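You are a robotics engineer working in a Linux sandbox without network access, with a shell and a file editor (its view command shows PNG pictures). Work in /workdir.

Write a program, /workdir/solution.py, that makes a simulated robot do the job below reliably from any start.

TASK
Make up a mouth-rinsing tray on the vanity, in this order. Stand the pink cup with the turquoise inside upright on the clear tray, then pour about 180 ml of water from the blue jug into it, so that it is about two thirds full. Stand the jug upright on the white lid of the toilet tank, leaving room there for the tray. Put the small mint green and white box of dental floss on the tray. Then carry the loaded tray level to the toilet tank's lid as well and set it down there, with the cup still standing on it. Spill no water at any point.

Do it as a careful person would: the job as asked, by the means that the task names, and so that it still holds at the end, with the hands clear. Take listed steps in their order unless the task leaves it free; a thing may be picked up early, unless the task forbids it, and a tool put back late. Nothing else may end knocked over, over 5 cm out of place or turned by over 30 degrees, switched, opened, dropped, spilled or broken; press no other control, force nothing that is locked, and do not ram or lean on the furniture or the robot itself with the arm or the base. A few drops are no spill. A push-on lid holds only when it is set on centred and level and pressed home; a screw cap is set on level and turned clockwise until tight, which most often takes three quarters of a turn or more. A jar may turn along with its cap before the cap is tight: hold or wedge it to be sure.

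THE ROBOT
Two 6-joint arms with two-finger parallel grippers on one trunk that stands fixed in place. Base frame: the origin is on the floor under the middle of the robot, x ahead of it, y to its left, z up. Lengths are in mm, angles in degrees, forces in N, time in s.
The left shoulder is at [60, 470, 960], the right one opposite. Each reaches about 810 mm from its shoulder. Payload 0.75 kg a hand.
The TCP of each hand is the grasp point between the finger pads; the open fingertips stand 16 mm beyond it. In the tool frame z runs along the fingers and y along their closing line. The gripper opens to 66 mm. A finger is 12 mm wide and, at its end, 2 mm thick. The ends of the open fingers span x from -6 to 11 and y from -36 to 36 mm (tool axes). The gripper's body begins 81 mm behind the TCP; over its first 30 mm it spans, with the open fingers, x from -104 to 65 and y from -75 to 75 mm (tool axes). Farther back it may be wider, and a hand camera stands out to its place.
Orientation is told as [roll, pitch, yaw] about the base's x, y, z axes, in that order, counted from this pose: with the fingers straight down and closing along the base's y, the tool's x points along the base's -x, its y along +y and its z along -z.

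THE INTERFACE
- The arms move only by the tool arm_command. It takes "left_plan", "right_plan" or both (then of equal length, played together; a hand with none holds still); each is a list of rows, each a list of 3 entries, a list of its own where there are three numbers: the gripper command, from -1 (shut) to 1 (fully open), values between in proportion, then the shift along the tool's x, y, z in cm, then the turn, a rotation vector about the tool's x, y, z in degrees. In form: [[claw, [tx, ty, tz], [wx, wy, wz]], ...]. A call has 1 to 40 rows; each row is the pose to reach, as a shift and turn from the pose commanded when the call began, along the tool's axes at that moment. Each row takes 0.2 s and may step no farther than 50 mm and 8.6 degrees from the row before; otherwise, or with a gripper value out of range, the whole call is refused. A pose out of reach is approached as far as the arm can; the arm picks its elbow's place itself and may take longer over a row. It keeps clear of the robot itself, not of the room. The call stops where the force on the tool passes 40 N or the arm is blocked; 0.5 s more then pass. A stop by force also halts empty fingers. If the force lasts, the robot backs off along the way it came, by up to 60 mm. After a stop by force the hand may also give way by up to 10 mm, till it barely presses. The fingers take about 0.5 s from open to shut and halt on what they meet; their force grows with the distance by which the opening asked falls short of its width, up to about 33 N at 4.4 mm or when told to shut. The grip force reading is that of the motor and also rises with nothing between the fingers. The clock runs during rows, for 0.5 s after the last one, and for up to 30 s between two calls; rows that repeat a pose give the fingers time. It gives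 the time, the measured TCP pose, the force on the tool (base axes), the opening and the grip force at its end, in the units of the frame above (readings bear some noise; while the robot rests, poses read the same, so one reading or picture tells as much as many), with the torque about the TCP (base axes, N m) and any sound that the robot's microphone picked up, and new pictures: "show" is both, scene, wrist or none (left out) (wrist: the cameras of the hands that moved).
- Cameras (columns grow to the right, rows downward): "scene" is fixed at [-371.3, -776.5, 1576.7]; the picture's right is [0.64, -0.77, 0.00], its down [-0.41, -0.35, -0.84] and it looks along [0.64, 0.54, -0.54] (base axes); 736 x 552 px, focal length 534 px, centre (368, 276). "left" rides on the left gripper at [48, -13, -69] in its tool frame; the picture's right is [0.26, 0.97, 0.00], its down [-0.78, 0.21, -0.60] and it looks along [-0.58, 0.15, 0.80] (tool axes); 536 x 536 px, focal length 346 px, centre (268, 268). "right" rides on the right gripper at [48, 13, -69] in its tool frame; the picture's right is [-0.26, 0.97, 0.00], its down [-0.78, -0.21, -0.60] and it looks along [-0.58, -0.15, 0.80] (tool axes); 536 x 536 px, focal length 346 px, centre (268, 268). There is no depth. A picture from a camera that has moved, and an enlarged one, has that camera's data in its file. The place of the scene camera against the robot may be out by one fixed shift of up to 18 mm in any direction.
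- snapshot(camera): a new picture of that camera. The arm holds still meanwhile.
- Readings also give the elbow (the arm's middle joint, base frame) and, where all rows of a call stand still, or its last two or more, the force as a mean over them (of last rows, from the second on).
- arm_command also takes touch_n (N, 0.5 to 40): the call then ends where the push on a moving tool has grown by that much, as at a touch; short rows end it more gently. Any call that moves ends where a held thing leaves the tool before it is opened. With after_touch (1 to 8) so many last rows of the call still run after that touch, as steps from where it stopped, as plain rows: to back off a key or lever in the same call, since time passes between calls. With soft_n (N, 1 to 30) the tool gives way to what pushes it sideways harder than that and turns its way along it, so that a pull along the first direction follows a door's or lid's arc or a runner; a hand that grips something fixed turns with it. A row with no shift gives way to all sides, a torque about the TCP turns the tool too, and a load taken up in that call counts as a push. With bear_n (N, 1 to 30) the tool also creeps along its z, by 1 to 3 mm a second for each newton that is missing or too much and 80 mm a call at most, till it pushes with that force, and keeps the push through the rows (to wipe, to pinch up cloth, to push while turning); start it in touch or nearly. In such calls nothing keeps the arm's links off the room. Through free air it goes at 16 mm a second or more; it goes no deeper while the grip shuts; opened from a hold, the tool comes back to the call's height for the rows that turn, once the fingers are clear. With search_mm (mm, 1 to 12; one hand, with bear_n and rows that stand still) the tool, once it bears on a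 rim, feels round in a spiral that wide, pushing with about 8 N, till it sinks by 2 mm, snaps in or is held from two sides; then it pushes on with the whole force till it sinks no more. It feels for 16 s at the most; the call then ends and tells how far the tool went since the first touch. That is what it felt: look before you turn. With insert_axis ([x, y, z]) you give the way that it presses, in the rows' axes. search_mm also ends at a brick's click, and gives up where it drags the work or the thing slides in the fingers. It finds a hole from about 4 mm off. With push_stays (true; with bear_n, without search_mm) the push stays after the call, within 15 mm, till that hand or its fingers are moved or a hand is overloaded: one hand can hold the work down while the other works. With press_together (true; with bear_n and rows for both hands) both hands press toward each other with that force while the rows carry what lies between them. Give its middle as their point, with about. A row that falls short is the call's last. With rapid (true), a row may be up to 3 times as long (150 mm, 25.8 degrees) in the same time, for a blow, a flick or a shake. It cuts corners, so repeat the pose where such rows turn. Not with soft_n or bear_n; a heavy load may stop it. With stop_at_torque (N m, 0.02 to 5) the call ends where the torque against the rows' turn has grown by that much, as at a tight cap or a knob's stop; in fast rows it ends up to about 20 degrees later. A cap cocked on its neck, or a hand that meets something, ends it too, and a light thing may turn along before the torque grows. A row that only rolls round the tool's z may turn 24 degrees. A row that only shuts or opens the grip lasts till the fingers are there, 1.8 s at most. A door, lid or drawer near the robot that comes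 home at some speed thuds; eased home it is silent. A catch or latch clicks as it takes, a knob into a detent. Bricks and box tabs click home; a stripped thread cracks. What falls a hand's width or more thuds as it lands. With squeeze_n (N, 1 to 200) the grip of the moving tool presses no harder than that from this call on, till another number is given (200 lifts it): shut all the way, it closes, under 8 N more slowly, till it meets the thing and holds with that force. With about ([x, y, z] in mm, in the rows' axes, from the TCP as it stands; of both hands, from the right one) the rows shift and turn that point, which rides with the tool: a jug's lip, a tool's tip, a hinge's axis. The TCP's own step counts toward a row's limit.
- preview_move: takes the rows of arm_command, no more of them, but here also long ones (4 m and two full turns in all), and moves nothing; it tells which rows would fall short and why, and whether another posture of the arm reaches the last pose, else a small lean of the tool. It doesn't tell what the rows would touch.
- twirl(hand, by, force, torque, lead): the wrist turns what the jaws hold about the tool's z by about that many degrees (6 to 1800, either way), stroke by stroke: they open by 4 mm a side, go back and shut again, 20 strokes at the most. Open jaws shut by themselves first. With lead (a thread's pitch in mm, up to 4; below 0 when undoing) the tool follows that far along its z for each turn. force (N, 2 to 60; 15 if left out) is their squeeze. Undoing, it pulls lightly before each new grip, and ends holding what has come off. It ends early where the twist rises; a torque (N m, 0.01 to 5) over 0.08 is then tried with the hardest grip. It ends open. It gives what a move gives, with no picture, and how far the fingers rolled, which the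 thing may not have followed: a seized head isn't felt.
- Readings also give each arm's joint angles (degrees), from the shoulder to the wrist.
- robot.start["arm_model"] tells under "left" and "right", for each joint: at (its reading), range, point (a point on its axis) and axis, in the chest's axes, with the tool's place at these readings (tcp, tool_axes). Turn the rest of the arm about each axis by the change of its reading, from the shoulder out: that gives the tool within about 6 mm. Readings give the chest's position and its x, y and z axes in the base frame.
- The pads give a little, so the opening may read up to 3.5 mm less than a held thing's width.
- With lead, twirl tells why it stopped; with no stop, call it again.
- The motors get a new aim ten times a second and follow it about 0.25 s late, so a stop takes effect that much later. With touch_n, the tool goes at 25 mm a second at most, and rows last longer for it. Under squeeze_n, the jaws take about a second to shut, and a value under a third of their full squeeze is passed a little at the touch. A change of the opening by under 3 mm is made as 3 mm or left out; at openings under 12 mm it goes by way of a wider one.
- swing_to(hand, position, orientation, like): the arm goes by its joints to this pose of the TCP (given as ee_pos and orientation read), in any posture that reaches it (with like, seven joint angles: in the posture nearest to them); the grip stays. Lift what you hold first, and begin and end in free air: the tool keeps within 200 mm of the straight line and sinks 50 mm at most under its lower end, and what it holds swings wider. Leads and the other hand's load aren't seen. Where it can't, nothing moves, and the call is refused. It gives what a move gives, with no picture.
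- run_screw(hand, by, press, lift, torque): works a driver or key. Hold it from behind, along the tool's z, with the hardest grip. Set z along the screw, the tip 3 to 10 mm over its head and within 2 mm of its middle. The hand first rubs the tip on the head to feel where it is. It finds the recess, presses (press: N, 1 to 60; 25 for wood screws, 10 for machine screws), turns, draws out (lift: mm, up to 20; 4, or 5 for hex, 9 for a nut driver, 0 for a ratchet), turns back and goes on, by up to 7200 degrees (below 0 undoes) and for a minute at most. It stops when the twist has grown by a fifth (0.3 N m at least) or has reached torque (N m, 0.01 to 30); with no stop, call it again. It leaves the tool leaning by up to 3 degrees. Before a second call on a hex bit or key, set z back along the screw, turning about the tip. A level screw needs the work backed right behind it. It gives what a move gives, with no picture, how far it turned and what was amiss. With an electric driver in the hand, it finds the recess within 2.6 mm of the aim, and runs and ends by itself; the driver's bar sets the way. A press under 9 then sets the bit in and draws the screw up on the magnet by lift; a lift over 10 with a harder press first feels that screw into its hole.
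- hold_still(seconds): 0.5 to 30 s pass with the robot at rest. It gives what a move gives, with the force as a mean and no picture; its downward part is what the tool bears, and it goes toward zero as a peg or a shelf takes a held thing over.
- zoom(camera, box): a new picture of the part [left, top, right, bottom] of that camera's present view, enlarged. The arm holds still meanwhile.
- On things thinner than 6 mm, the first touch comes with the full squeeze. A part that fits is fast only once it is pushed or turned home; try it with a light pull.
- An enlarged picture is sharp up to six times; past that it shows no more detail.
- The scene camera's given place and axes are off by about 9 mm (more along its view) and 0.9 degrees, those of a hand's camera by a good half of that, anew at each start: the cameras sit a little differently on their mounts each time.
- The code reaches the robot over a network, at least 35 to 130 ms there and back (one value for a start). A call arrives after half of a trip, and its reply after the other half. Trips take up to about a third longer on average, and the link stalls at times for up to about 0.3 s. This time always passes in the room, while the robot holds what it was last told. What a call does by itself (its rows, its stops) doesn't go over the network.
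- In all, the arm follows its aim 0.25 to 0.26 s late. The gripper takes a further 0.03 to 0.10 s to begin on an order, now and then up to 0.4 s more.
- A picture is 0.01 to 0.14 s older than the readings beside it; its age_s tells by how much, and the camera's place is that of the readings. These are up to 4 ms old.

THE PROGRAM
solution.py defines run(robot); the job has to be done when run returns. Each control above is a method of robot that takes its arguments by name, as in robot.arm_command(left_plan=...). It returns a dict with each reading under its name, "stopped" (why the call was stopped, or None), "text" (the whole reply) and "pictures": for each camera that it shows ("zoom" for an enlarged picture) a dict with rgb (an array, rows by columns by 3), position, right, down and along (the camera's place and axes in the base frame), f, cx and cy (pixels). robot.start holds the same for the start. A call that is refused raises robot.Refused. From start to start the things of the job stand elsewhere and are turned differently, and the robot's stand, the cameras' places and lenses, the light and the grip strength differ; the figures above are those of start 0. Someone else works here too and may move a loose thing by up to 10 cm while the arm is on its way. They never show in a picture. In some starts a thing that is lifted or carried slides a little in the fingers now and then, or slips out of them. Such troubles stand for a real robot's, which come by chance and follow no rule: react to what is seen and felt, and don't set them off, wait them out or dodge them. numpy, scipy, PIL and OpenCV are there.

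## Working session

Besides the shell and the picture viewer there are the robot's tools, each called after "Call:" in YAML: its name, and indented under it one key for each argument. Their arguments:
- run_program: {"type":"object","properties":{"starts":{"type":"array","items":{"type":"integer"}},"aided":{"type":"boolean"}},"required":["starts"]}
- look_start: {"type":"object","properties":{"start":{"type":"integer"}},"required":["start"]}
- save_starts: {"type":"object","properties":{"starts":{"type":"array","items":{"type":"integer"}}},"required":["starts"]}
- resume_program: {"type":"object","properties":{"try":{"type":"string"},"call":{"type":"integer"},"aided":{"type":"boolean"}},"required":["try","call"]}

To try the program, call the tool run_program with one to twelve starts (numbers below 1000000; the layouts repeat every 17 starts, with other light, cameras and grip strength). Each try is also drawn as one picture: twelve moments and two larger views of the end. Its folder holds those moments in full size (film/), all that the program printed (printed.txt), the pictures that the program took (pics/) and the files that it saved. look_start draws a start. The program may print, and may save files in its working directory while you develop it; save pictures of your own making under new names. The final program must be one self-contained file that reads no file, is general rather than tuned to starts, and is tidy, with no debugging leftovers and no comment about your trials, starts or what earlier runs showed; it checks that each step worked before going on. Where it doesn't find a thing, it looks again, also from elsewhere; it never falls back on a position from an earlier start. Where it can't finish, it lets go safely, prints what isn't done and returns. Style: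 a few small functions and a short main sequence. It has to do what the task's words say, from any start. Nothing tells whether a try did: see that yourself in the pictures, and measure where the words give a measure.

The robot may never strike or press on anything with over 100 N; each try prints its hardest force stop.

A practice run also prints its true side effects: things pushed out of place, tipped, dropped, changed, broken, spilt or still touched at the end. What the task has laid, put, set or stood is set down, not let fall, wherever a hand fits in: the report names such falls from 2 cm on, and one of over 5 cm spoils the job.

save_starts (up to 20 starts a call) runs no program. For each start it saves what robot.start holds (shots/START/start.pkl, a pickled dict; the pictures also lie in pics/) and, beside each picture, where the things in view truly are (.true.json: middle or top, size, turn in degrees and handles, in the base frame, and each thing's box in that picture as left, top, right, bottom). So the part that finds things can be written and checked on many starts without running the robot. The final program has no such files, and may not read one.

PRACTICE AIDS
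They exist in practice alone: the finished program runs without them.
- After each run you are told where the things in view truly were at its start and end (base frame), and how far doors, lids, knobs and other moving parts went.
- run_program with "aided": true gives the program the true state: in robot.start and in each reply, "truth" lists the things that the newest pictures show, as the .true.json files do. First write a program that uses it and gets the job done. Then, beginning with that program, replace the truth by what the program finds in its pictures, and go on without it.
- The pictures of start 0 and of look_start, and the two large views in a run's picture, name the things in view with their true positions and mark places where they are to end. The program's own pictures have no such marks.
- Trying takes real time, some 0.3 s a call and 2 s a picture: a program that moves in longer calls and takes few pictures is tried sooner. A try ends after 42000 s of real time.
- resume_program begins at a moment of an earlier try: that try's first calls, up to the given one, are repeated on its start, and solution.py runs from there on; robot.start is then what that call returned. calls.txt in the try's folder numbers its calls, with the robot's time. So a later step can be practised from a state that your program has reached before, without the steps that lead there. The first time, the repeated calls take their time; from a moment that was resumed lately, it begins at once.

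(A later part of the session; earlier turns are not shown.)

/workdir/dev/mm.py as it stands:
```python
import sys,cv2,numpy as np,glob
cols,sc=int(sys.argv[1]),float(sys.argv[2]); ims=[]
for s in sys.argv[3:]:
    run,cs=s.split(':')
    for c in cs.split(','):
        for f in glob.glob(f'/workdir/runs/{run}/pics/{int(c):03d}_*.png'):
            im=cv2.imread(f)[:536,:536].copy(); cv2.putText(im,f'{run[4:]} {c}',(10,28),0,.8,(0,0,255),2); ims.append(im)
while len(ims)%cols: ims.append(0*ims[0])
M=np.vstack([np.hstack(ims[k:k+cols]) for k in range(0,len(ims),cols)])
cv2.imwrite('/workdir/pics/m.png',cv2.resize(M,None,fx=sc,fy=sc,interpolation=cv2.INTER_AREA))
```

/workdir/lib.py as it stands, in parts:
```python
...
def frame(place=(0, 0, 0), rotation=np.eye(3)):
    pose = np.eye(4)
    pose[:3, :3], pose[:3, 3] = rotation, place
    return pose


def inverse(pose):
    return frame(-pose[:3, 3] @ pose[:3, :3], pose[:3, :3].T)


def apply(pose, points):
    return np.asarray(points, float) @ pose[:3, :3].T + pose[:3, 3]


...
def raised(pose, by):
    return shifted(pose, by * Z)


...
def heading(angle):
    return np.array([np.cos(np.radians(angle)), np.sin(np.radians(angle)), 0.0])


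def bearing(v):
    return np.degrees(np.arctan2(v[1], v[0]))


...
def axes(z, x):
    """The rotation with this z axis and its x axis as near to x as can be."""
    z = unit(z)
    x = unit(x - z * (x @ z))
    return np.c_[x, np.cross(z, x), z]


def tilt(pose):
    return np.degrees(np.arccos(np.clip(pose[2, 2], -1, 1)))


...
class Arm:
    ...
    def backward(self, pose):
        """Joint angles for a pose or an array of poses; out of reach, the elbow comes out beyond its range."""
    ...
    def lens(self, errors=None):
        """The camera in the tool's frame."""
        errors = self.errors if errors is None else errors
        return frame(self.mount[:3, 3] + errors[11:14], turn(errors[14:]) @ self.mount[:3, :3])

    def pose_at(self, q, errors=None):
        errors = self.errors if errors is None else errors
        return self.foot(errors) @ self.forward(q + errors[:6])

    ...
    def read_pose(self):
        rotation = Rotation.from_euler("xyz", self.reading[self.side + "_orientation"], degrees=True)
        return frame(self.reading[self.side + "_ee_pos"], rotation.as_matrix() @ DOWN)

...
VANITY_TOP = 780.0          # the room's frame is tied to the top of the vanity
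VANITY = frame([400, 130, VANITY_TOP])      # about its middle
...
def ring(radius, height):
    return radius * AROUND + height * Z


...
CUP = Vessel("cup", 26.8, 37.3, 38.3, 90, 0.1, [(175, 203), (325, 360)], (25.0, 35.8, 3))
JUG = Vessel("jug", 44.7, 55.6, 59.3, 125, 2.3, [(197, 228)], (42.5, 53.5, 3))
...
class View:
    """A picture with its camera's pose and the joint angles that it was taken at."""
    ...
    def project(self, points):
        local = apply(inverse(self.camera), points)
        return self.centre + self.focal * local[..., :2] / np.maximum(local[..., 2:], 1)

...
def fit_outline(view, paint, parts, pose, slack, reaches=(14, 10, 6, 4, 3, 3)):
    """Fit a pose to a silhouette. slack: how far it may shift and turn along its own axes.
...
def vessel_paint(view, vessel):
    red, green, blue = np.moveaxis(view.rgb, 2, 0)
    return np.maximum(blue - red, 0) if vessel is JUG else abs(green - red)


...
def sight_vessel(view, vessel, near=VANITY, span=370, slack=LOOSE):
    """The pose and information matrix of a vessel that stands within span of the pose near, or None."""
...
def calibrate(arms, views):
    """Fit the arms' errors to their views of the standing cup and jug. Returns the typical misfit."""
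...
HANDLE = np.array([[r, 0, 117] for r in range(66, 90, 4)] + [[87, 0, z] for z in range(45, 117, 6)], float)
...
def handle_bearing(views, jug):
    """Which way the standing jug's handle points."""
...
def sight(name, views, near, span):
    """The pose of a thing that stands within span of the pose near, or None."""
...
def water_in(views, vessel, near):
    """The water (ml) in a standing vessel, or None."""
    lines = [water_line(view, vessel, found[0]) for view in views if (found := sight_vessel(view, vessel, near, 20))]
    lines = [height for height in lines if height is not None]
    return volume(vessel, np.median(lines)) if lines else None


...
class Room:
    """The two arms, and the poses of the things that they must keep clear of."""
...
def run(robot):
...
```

View /workdir/pics/m.png

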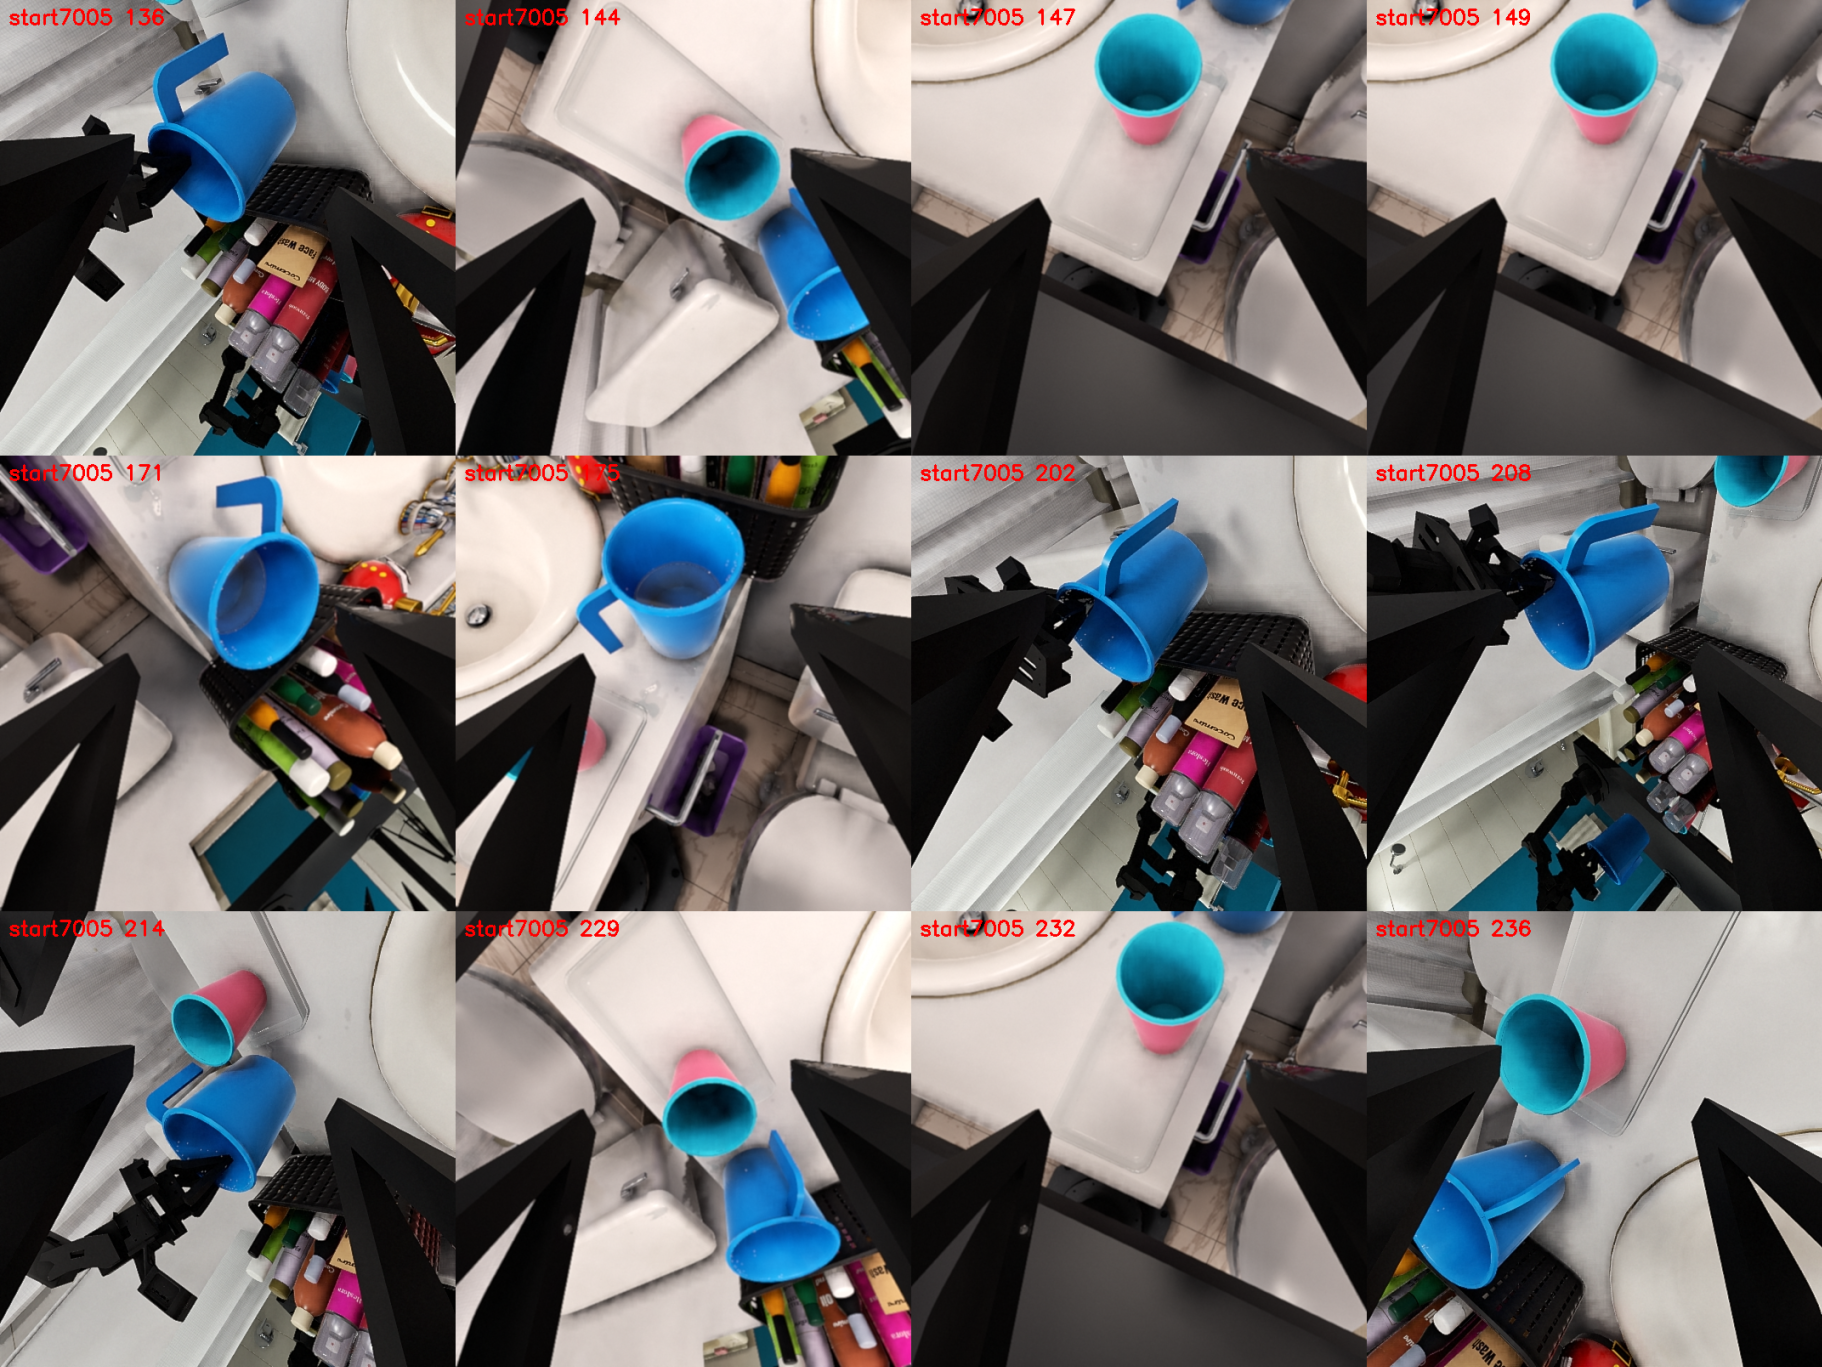

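```bash
cd /workdir && cat runs/039_start7005/pics/214_left.json; echo; cat runs/039_start7005/pics/000_left.json; echo; cat dev/off.py | head -40; cat dev/rec.py
```

```text
{"position": [341.0, 209.5, 1081.0], "right": [0.5376, 0.6347, -0.5552], "down": [0.7311, -0.023, 0.6818], "along": [0.4201, -0.7724, -0.4764], "f": 346.2, "cx": 268.0, "cy": 268.0, "age_s": 0.118}
{"position": [231.5, 66.8, 1144.3], "right": [-0.2549, 0.9669, 0.0144], "down": [0.7804, 0.1969, 0.5936], "along": [0.5711, 0.1625, -0.8046], "f": 346.2, "cx": 268.0, "cy": 268.0, "age_s": 0.122}
import sys,pickle,time,types; sys.path.insert(0,'/workdir')
import lib; from lib import *
np.set_printoptions(linewidth=200,suppress=True,precision=2)
def log(run): return pickle.load(open(f'/workdir/runs/{run}/log.pkl','rb'))
def mkarms(L):
    rb=types.SimpleNamespace(start=L[0][2]); return [Arm(rb,'left'),Arm(rb,'right')]
def mkview(arm,r):
    arm.reading=r; return View(r['pictures'][arm.side],arm.pose()@arm.lens(),arm.joints())
def truth(r): return {t['name']:t for t in r['truth'] if 'centre' in t or t['name']=='toilet tank lid'}
def allviews(run,errors=None):
    L=log(run); arms=dict(zip(('left','right'),mkarms(L)))
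    if errors is not None: arms['left'].errors,arms['right'].errors=errors
    for i,(n,k,r) in enumerate(L):
        if 'left_orientation' in r:
            for a in arms.values(): a.reading=r
        for cam,p in r.get('pictures',{}).items():
            side=k['camera'] if cam=='zoom' else cam
            if side in arms: a=arms[side]; yield i,side,cam,View(p,a.pose()@a.lens(),a.joints())
import pickle,sys,numpy as np
np.set_printoptions(linewidth=200,suppress=True,precision=1)
class Rec:
    def __init__(s,robot):
        s.r=robot; s.start=robot.start; s.Refused=robot.Refused; s.log=[('start',{},robot.start)]; s.last=robot.start; s.extra={}
    def __getattr__(s,name):
        def f(**k):
            if name=='arm_command' and 'show' not in k: pass
            r=getattr(s.r,name)(**k); s.log.append((name,k,r))
            if r.get('stopped'): print('STOP',r['stopped'])
            if 'clock' in r: s.last=r
            return r
        return f
    def n(s): return len(s.log)-1
    def save(s): pickle.dump(s.log,open('log.pkl','wb')); pickle.dump(s.extra,open('extra.pkl','wb'))
def truth(r): return {t['name']:t for t in r['truth'] if 'centre' in t or t['name']=='toilet tank lid'}
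```

Call:
save_starts:
  starts: [7005,7002]

```text
shots/7005: start.pkl, pics/000_scene.true.json, pics/000_right.true.json, pics/000_left.true.json
shots/7002: start.pkl, pics/000_scene.true.json, pics/000_right.true.json, pics/000_left.true.json
```

```bash
cd /workdir && cat > dev/frompics.py <<'P'
from off import *
import json,glob
lib.print=lambda *a,**k:None
def cam(p): return frame(p['position'],np.c_[p['right'],p['down'],p['along']])
def load(run):
    st=pickle.load(open(f"/workdir/shots/{run.split('start')[1]}/start.pkl",'rb'))
    room=Room(types.SimpleNamespace(start=st)); A={'left':room.left,'right':room.right}
    M={s:inverse(a.read_pose())@cam(st['pictures'][s]) for s,a in A.items()}; V={}
    for f in sorted(glob.glob(f'/workdir/runs/{run}/pics/*t.png')):
        n,s=f.split('/')[-1][:-4].split('_'); n=int(n)
        if n==0: continue
        p=json.load(open(f[:-3]+'json')); p['rgb']=cv2.imread(f)[...,::-1]; a=A[s]; q=a.backward(cam(p)@inverse(M[s]))
        V[n]=View(p,a.pose_at(q)@a.lens(),q); V[n].side=s
    N=sorted(V); print('misfit',calibrate((room.left,room.right),{'left':[V[n] for n in N[2:8]],'right':[V[n] for n in N[8:14]]}))
    for v in V.values(): v.camera=A[v.side].pose_at(v.joints)@A[v.side].lens()
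    return room,V
def free_jug(v,near,spanz=(20,200)):
    best=None
    for z in range(*spanz,15):
        f=sight_vessel(v,JUG,frame([*near,VANITY_TOP+z]),120,(30,30,30,12,12,.01))
        if f:
            p,_,s=fit_outline(v,vessel_paint(v,JUG),JUG.parts,f[0],(30,30,30,12,12,.01))
            if best is None or s>best[1]: best=p,s
    return best
P
cat > dev/t_7005.py <<'P'
from frompics import *
room,V=load('039_start7005')
T=frame([330,-20,780]); C=frame([365,-15,784])
for ns in ((110,113),(144,147),(149,153),(229,232)):
    t=sight('tray',[V[n] for n in ns],T,100); print(ns,'tray',None if t is None else (t[:3,3],bearing(t[:,0])))
for n in (102,105,110,113,144,147,149,153,159,162,184,208,214,229,232,236,240,284):
    c=sight('cup',[V[n]],C,60); print(n,V[n].side,'cup',None if c is None else c[:3,3])
for ns in ((116,118,122),(171,175,177),(179,184,186),(249,251,253),(255,260,262)):
    j=sight('jug',[V[n] for n in ns],frame([520,-20,780]),170); print(ns,'jug',j[:3,3],bearing(j[:,0]),water_in([V[n] for n in ns],JUG,j))
for n in (136,202,208,214,274,279,284):
    b=free_jug(V[n],(500,-50))
    print(n,None if b is None else (b[0][:3,3],round(tilt(b[0]),1),round(bearing(b[0][:,2])),round(b[1],2),handle_bearing([V[n]],b[0])))
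P
cd dev && time python3 t_7005.py
```

```text
misfit 2.1579770803414244
(110, 113) tray (array([324., -20., 780.]), np.float64(0.0))
(144, 147) tray None
(149, 153) tray (array([324.8, -20. , 780. ]), np.float64(0.0))
(229, 232) tray None
102 left cup [359.84 -13.58 784.  ]
105 left cup [359.61 -13.98 784.  ]
110 right cup [360.18 -15.14 784.  ]
113 right cup [359.64 -14.81 784.  ]
144 right cup [359.92 -14.27 784.  ]
147 right cup [360.28 -15.34 784.  ]
149 right cup [360.44 -15.3  784.  ]
153 right cup [361.63 -14.51 784.  ]
159 left cup [359.91 -13.8  784.  ]
162 left cup [359.38 -14.48 784.  ]
184 right cup [360.65 -13.87 784.  ]
208 left cup [359.69 -14.37 784.  ]
214 left cup [368.1  -35.25 784.  ]
229 right cup [369.17 -26.78 784.  ]
232 right cup [369.14 -27.83 784.  ]
236 left cup [369.06 -26.57 784.  ]
240 left cup [368.45 -27.69 784.  ]
284 left cup [369.03 -26.73 784.  ]
(116, 118, 122) jug [514.31 -19.26 780.  ] -180.0 360.582404682983
(171, 175, 177) jug [537.01 -50.93 780.  ] 146.0 351.7074756512502
(179, 184, 186) jug [537.8 -50.6 780. ] 146.0 357.0273804002233
(249, 251, 253) jug [537.24 -45.9  780.  ] 144.0 349.9375393063857
(255, 260, 262) jug [538.31 -45.89 780.  ] 144.0 353.47909408041386
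136 (array([526.24, -16.79, 819.54]), np.float64(1.3), 123, np.float64(0.96), np.float64(174.0))
202 (array([544.33, -45.41, 819.98]), np.float64(0.4), -69, np.float64(0.75), np.float64(146.0))
208 (array([450.09, -59.58, 992.64]), np.float64(0.2), 137, np.float64(0.87), np.float64(150.0))
214 (array([466.53, -45.36, 826.19]), np.float64(1.0), -177, np.float64(0.94), np.float64(-146.0))
274 (array([551.26, -41.94, 811.3 ]), np.float64(1.7), 159, np.float64(0.76), np.float64(146.0))
279 (array([471.  , -36.31, 974.49]), np.float64(2.1), -172, np.float64(0.8), np.float64(150.0))
284 (array([ 396.7 , -132.71,  829.06]), np.float64(0.8), 146, np.float64(0.95), np.float64(166.0))
real	0m17.520s
user	0m17.060s
sys	0m0.697s
```

```bash
cd /workdir/dev && cat > t_7005b.py <<'P'
from frompics import *
room,V=load('039_start7005')
C=frame([365,-15,784]); ims=[]
for n in (159,214,236):
    f=sight_vessel(V[n],CUP,C,60,(30,30,15,20,20,.01)); print(n,f[0][:3,3],tilt(f[0]),bearing(f[0][:,2]))
for n in (136,202,208,214):
    v=V[n]; p=free_jug(v,(500,-50))[0]; hb=handle_bearing([v],p); p=frame(p[:3,3],axes(p[:3,2],heading(hb)))
    im=cv2.resize(v.rgb.clip(0,255).astype(np.uint8)[...,::-1],None,fx=2,fy=2)
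    for q in v.project(apply(p,HANDLE)): cv2.circle(im,tuple((2*q+.5).astype(int)),2,(0,0,255),-1)
    for q in v.project(apply(p,[[87,0,z] for z in (40,35,30,25,20)])): cv2.circle(im,tuple((2*q+.5).astype(int)),2,(0,255,255),-1)
    c=(2*v.project(apply(p,[60,0,60]))).astype(int).clip(250,820); ims.append(im[c[1]-250:c[1]+250,c[0]-250:c[0]+250])
cv2.imwrite('/workdir/pics/m.png',np.hstack(ims))
P
python3 t_7005b.py
```

```text
misfit 2.1579770803414244
159 [359.92 -13.88 784.95] 0.1963658036552228 110.78287794692696
214 [368.11 -35.15 784.56] 0.44763164343856815 -89.03872134314655
236 [369.04 -26.64 784.52] 0.1658436971060577 97.06130375389687
```

View /workdir/pics/m.png

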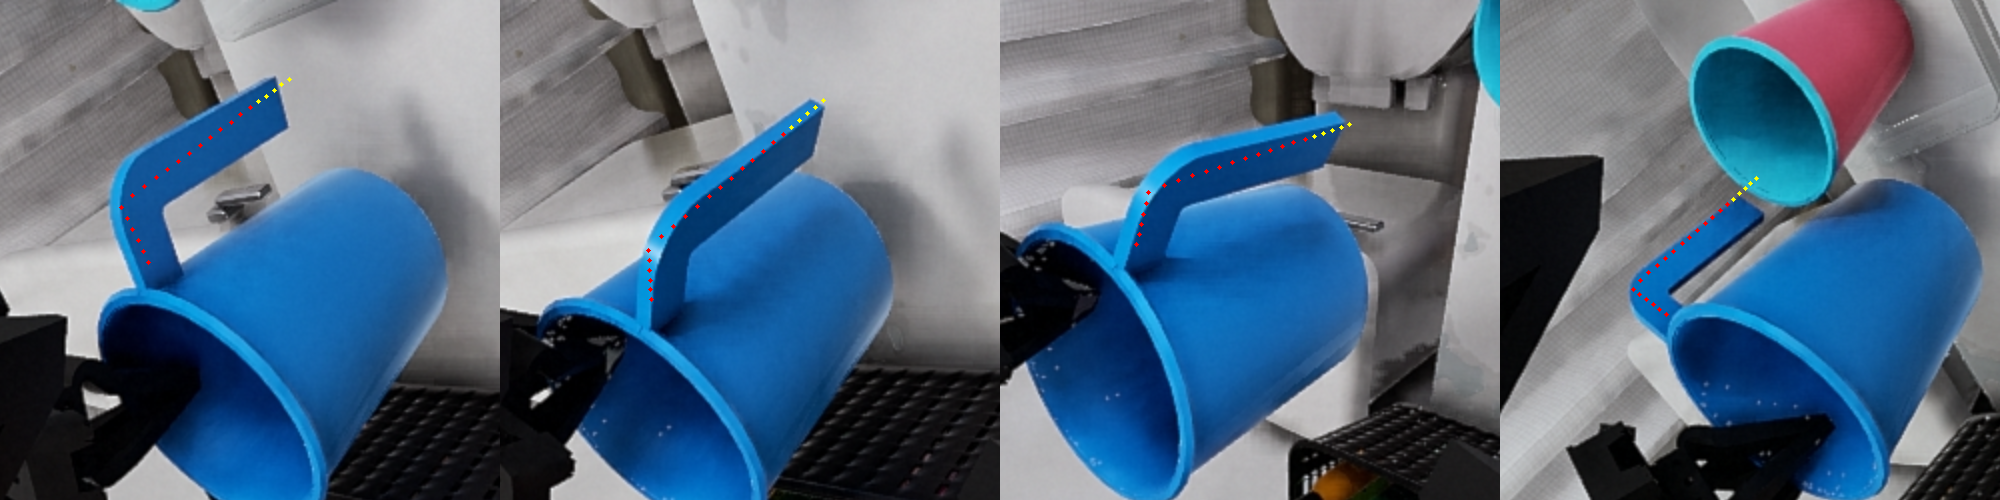

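```bash
cd /workdir/dev && cat > t_7002.py <<'P'
from frompics import *
room,V=load('038_start7002')
T=frame([380,30,780]); C=frame([415,35,784])
for ns in ((110,113),(235,238),(267,271),(281,285),(316,320)):
    t=sight('tray',[V[n] for n in ns],T,120); print(ns,'tray',None if t is None else (t[:3,3],bearing(t[:,0])))
for n in (102,106,110,180,199,235,262,265,267,271,273,276,281,285,289,292,311,314,323,326):
    c=sight('cup',[V[n]],C,120); print(n,V[n].side,'cup',None if c is None else c[:3,3])
P
python3 t_7002.py; python3 mm.py 4 0.8 038_start7002:267,273,276,281,316,323,326,333
```

```text
misfit 1.9611647693359588
(110, 113) tray (array([384. ,  29.6, 780. ]), np.float64(0.0))
(235, 238) tray (array([384. ,  29.6, 780. ]), np.float64(0.0))
(267, 271) tray (array([384. ,  28.8, 780. ]), np.float64(0.0))
(281, 285) tray (array([383.6,  28.8, 780. ]), np.float64(0.0))
(316, 320) tray (array([384. ,  29.6, 780. ]), np.float64(0.0))
102 left cup [421.49  31.33 784.  ]
106 left cup [421.95  31.29 784.  ]
110 right cup [421.16  29.89 784.  ]
180 left cup [421.36  30.06 784.  ]
199 left cup [423.46  28.82 784.  ]
235 right cup [423.35  28.38 784.  ]
262 right cup [423.71  28.52 784.  ]
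265 right cup [423.25  29.3  784.  ]
267 right cup [422.97  29.55 784.  ]
271 right cup [423.33  28.45 784.  ]
273 right cup [423.1   28.35 784.  ]
276 right cup None
281 right cup [423.37  28.91 784.  ]
285 right cup [422.77  29.42 784.  ]
289 left cup [423.47  30.01 784.  ]
292 left cup [423.72  29.19 784.  ]
311 right cup [422.98  28.97 784.  ]
314 right cup [423.21  28.95 784.  ]
323 right cup [422.63  28.23 784.  ]
326 right cup [424.07  28.96 784.  ]
```

View /workdir/pics/m.png

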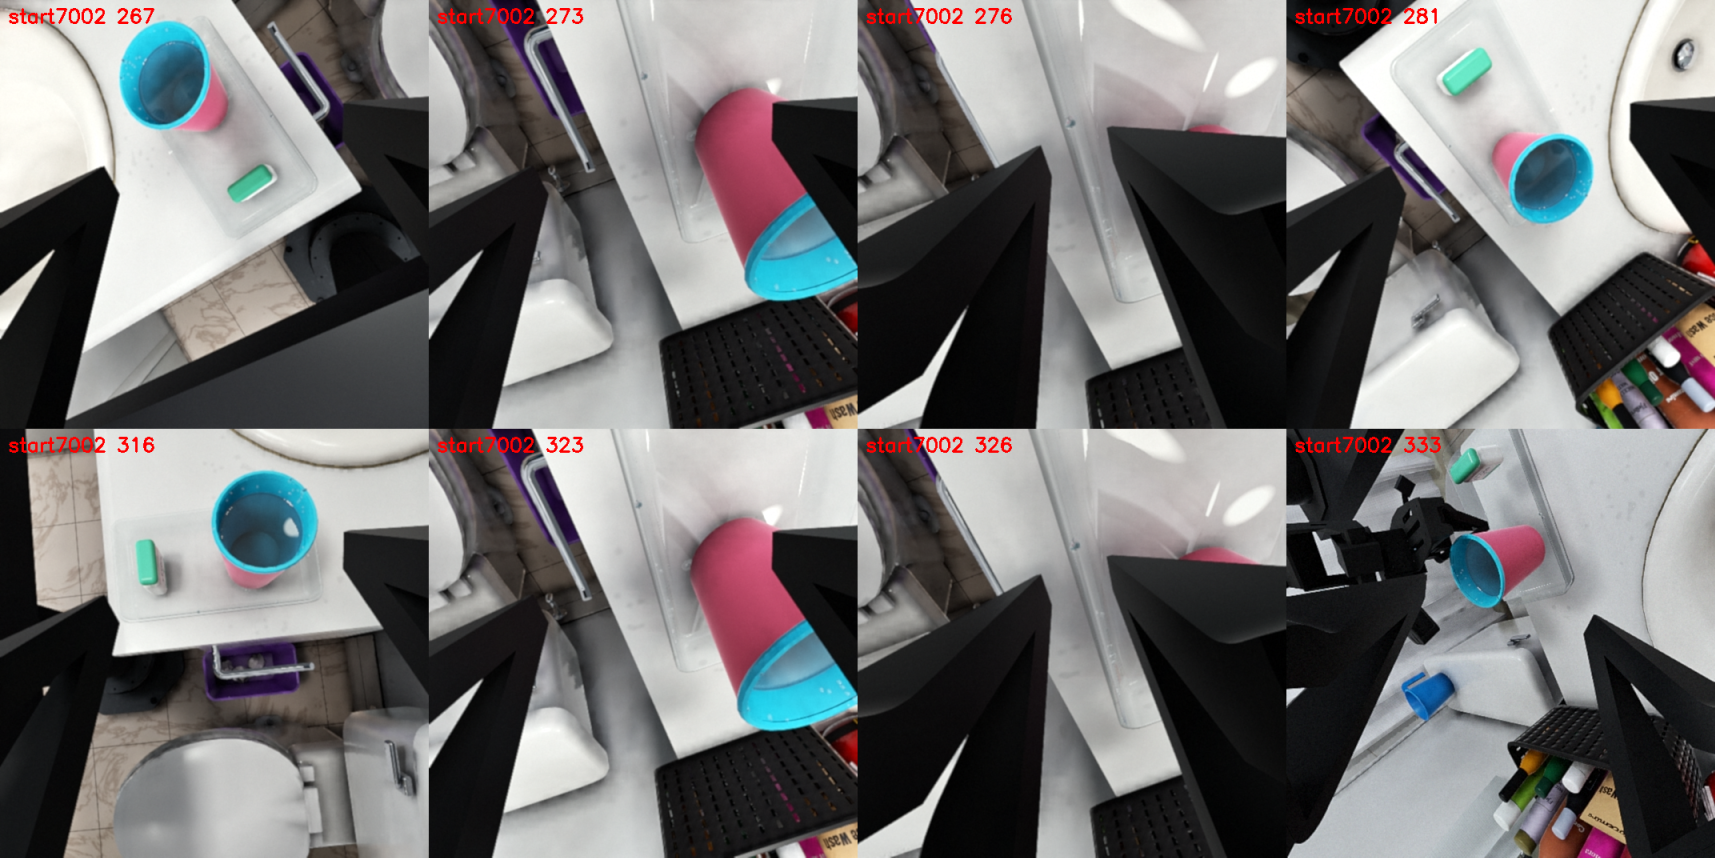

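```bash
cd /workdir/dev && cat t_there.py; cat study9.py; cat t_moved.py | head -60; grep -n "HANDLE" ../src/*.py
```

```text
import pickle,sys,re,types,glob
sys.path[:0]=['/workdir','/workdir/dev']
from lib import *
import lib
got=[]; lib.print=lambda *a:got.append(a[-1])
np.set_printoptions(precision=2,suppress=True,linewidth=200)
def val(n,v,p): is_there(n,v,p); return got[-1]
num=lambda s:np.array(re.findall(r'-?\d+\.\d*',s),float)
for d in sorted(glob.glob('runs/036*')):
    N=open(d+'/notes.txt').read().splitlines(); L=pickle.load(open(d+'/log.pkl','rb')); E=pickle.load(open(d+'/extra.pkl','rb')).get('errors')
    room=Room(types.SimpleNamespace(start=L[0][2])); room.left.errors,room.right.errors=E; at={}; out=[]
    for i,l in enumerate(N):
        if m:=re.search(r'note (\w+) \[(.*)\] (-?\d+)',l): at[m[1]]=frame(num(m[2]))@spun(int(m[3]))
        if (m:=re.search(r'there (\w+)',l)) and ('approach' in N[i-1] or 'pour' in N[i+1]):
            n=m[1]; p=shifted(at[n],num(N[i-1].split('[')[2])) if 'approach' in N[i-1] else at[n]; c=int(l[1:].split()[0]); side=L[c][1]['camera']; arm=getattr(room,side); arm.reading=L[c-1][2]
            v=View(L[c][2]['pictures'][side],arm.pose()@arm.lens())
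            out.append(f"{n[0]} {val(n,v,p):.2f}/"+','.join(f"{max(val(n,v,shifted(p,r*heading(a))) for a in range(0,360,45)):.2f}" for r in (30,60,100)))
    print(d[-4:],'  '.join(out))
import sys; sys.path[:0]=['/workdir/dev']
from study5 import *
import lib
from t_tau import grav
DENSE=np.vstack([ring(44.7+10.9*h/121,h) for h in range(0,122,6)]+[ring(59.3,123),HANDLE+8*X])
def parts(arm,room,load,g,r):
    r=in_steps(r); c=(load.name,*load.along); H=r@g
    def who(P,ign):
        d={n:room.clearance(P,[m for m in room.at if m!=n]) for n in room.at if n not in ign}
        n=min(d,key=d.get); return f"{d[n]:.0f}{n}"
    return f"p{180-tilt(g):.0f} lee{arm.leeway(H).min():.0f} hand {who(np.vstack([hand_points(p,load.opening/2) for p in H]),c)} load {who(np.vstack([apply(p,DENSE) for p in r[:] if tilt(p)<5]),(*c,'tank','tray','cup'))} {who(np.vstack([apply(p,load.points) for p in r[:] if tilt(p)<5]),(*c,'tank','tray','room'))} tipped {who(np.vstack([apply(p,load.points) for p in r[2:]]),(*c,'tank','cup'))}"
def one(i):
    room=mk(i); left,right=room.left,room.right; out=[str(i)]; t=time.time()
    s,f=tell(left,room,CUP_LOAD,ways_to(tray_places(room,[(35,7)],range(0,360,20))),'cup'); room.note('cup',f[1][-1])
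    f=plan(right,room,JUG_LOAD,serving_ways(room))
    if not f:
        def take(arm,room,load,ways):
            f=plan(arm,room,load,ways); out.append('FETCH '+arm.side+' '+parts(arm,room,load,*f)); arm.hold=Hold(load,f[0],0,{}); arm.goal=arm.joints_for(f[1][1]@f[0])
        def put(arm,room,route): arm.hold=None; room.note('jug',route[-1])
        lib.take,lib.put=take,put
        try: lib.fetch_jug(room)
        except Trouble as e: return ' | '.join(out+[str(e)])
        f=plan(right,room,JUG_LOAD,serving_ways(room))
    out.append(parts(right,room,JUG_LOAD,*f))
    return ' | '.join(out)+f' t{time.time()-t:.0f}'
if __name__=='__main__':
    from multiprocessing import Pool
    for r in Pool(2).imap(one,map(int,sys.argv[1:]) if sys.argv[1:] else range(17)): print(r)
from off import *
for run in sys.argv[1:]:
    L=log(run); last={}; out=[]; arms=mkarms(L)
    for i,(n,k,r) in enumerate(L):
        if 'left_ee_pos' in r: R=r
        for m,t in (truth(r) if 'truth' in r else {}).items():
            if 'centre' not in t: continue
            c=np.array(t['centre']); near=min(np.linalg.norm(c-R[s+'_ee_pos']) for s in('left','right') if R[s+'_width']<50) if min(R['left_width'],R['right_width'])<50 else 999
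            if m in last and np.linalg.norm(c-last[m][0])>15 and near>200 and last[m][1]>200 and m in('rinsing cup','bath jug','clear tray','dental floss box'): out.append(f"{m} {last[m][2]}->{i} {c-last[m][0]}")
            last[m]=c,near,i
    print(run,out)
../src/d_find.py:7:HANDLE = np.array([[r, 0, 117] for r in range(66, 90, 4)] + [[87, 0, z] for z in range(45, 117, 6)], float)
../src/d_find.py:116:    points = np.array([HANDLE @ turn(b * Z).T for b in bearings]) + jug[:3, 3]
../src/f_grip.py:70:                np.vstack([JUG.points, ring(JUG.foot, -15)[::4], HANDLE[::3] + 8 * X]),
```

Call:
save_starts:
  starts: [7001,7003,7004,7006,7007,7008,7009,7010]

```text
shots/7001: start.pkl, pics/000_scene.true.json, pics/000_right.true.json, pics/000_left.true.json
shots/7003: start.pkl, pics/000_scene.true.json, pics/000_right.true.json, pics/000_left.true.json
shots/7004: start.pkl, pics/000_scene.true.json, pics/000_right.true.json, pics/000_left.true.json
shots/7006: start.pkl, pics/000_scene.true.json, pics/000_right.true.json, pics/000_left.true.json
shots/7007: start.pkl, pics/000_scene.true.json, pics/000_right.true.json, pics/000_left.true.json
shots/7008: start.pkl, pics/000_scene.true.json, pics/000_right.true.json, pics/000_left.true.json
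shots/7009: start.pkl, pics/000_scene.true.json, pics/000_right.true.json, pics/000_left.true.json
shots/7010: start.pkl, pics/000_scene.true.json, pics/000_right.true.json, pics/000_left.true.json
```

```bash
cd /workdir/dev && cat > audit.py <<'P'
from frompics import *
import io,contextlib
np.set_printoptions(precision=1)
DENSE=np.vstack([ring(44.7+10.9*h/121,h) for h in range(0,122,3)]+[ring(59.3,123)])
def one(run):
    with contextlib.redirect_stdout(io.StringIO()): room,V=load(run)
    N=sorted(V); out=[run]
    # runs of left pictures from one pose
    for k,g in itertools.groupby(N,lambda n:tuple(V[n].camera[:3,3].round(-1)) if V[n].side=='left' else n):
        g=list(g)
        if len(g)<5: continue
        c=sight('cup',[V[g[0]]],raised(VANITY,4),370); c1=sight('cup',[V[g[-1]]],c,30)
        out.append(f"{g} cup {c[:2,3]} shift {None if c1 is None else (c1-c)[:2,3]} ml {water_in([V[g[-1]]],CUP,c)}")
    ends=[V[n] for n in N[-4:]]; c=sight('cup',ends,frame([670,-450,724]),150)
    out.append('end ml '+str(np.array([water_in([v],CUP,c) or 0 for v in ends])))
    return ' | '.join(out)
if __name__=='__main__':
    from multiprocessing import Pool
    for r in Pool(2).imap(one,sys.argv[1:]): print(r)
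P
time python3 audit.py $(ls ../runs | grep -E '^03[89]')
```

```text
038_start7001 | end ml [179.3 181.1 180.2 183.7]
038_start7002 | [180, 182, 185, 187, 189, 191, 199] cup [421.4  30.1] shift [ 2.1 -1.2] ml 180.1990024918848 | end ml [185.5 186.3 184.6 185.5]
038_start7003 | [150, 152, 154, 156, 158, 160, 170] cup [371.   30.8] shift [ 0.2 -0.3] ml 181.0719125139387 | end ml [184.6 185.5 183.7   0. ]
038_start7004 | [139, 141, 143, 146, 148, 150, 154] cup [369.3 -16. ] shift [-0.1  0.5] ml 169.850492904681 | end ml [174.1 173.3   0.    0. ]
039_start7005 | [284, 286, 288, 290, 292, 294, 299] cup [369.  -26.7] shift [-0.1  0.3] ml 175.85881534604704 | end ml [179.3 180.2 178.5 178.5]
039_start7006 | [143, 145, 147, 149, 151, 153, 163] cup [324.9 -34.5] shift [  8.8 -14.1] ml 173.27413869078396 | end ml [177.6 178.5 179.3 177.6]
039_start7007 | [149, 151, 153, 155, 157, 159, 169, 171] cup [331.4 -39.2] shift [-0.2 -1. ] ml 181.94645028153946 | end ml [187.2 187.2 185.5   0. ]
039_start7008 | [148, 150, 152, 154, 156, 158, 163] cup [368.3  30. ] shift [ 0.1 -0.2] ml 164.7632331720558 | end ml [161.4 163.1 162.2 160.6]
039_start7009 | end ml [178.5 180.2 179.3   0. ]
039_start7010 | [141, 143, 145, 147, 149, 151, 156] cup [372.6 -14.4] shift [0.1 0.1] ml 183.70041513552624 | end ml [185.5 187.2 185.5 187.2]
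real	0m56.631s
user	1m49.046s
sys	0m1.879s
```

```bash
cd /workdir/dev && python3 mm.py 4 0.85 038_start7002:180,187,191,199 038_start7001:$(ls ../runs/038_start7001/pics | grep left.png | cut -c1-3 | sed -n '19,26p' | tr '\n' ',' | sed 's/,$//')
```

```text
(no output)
```

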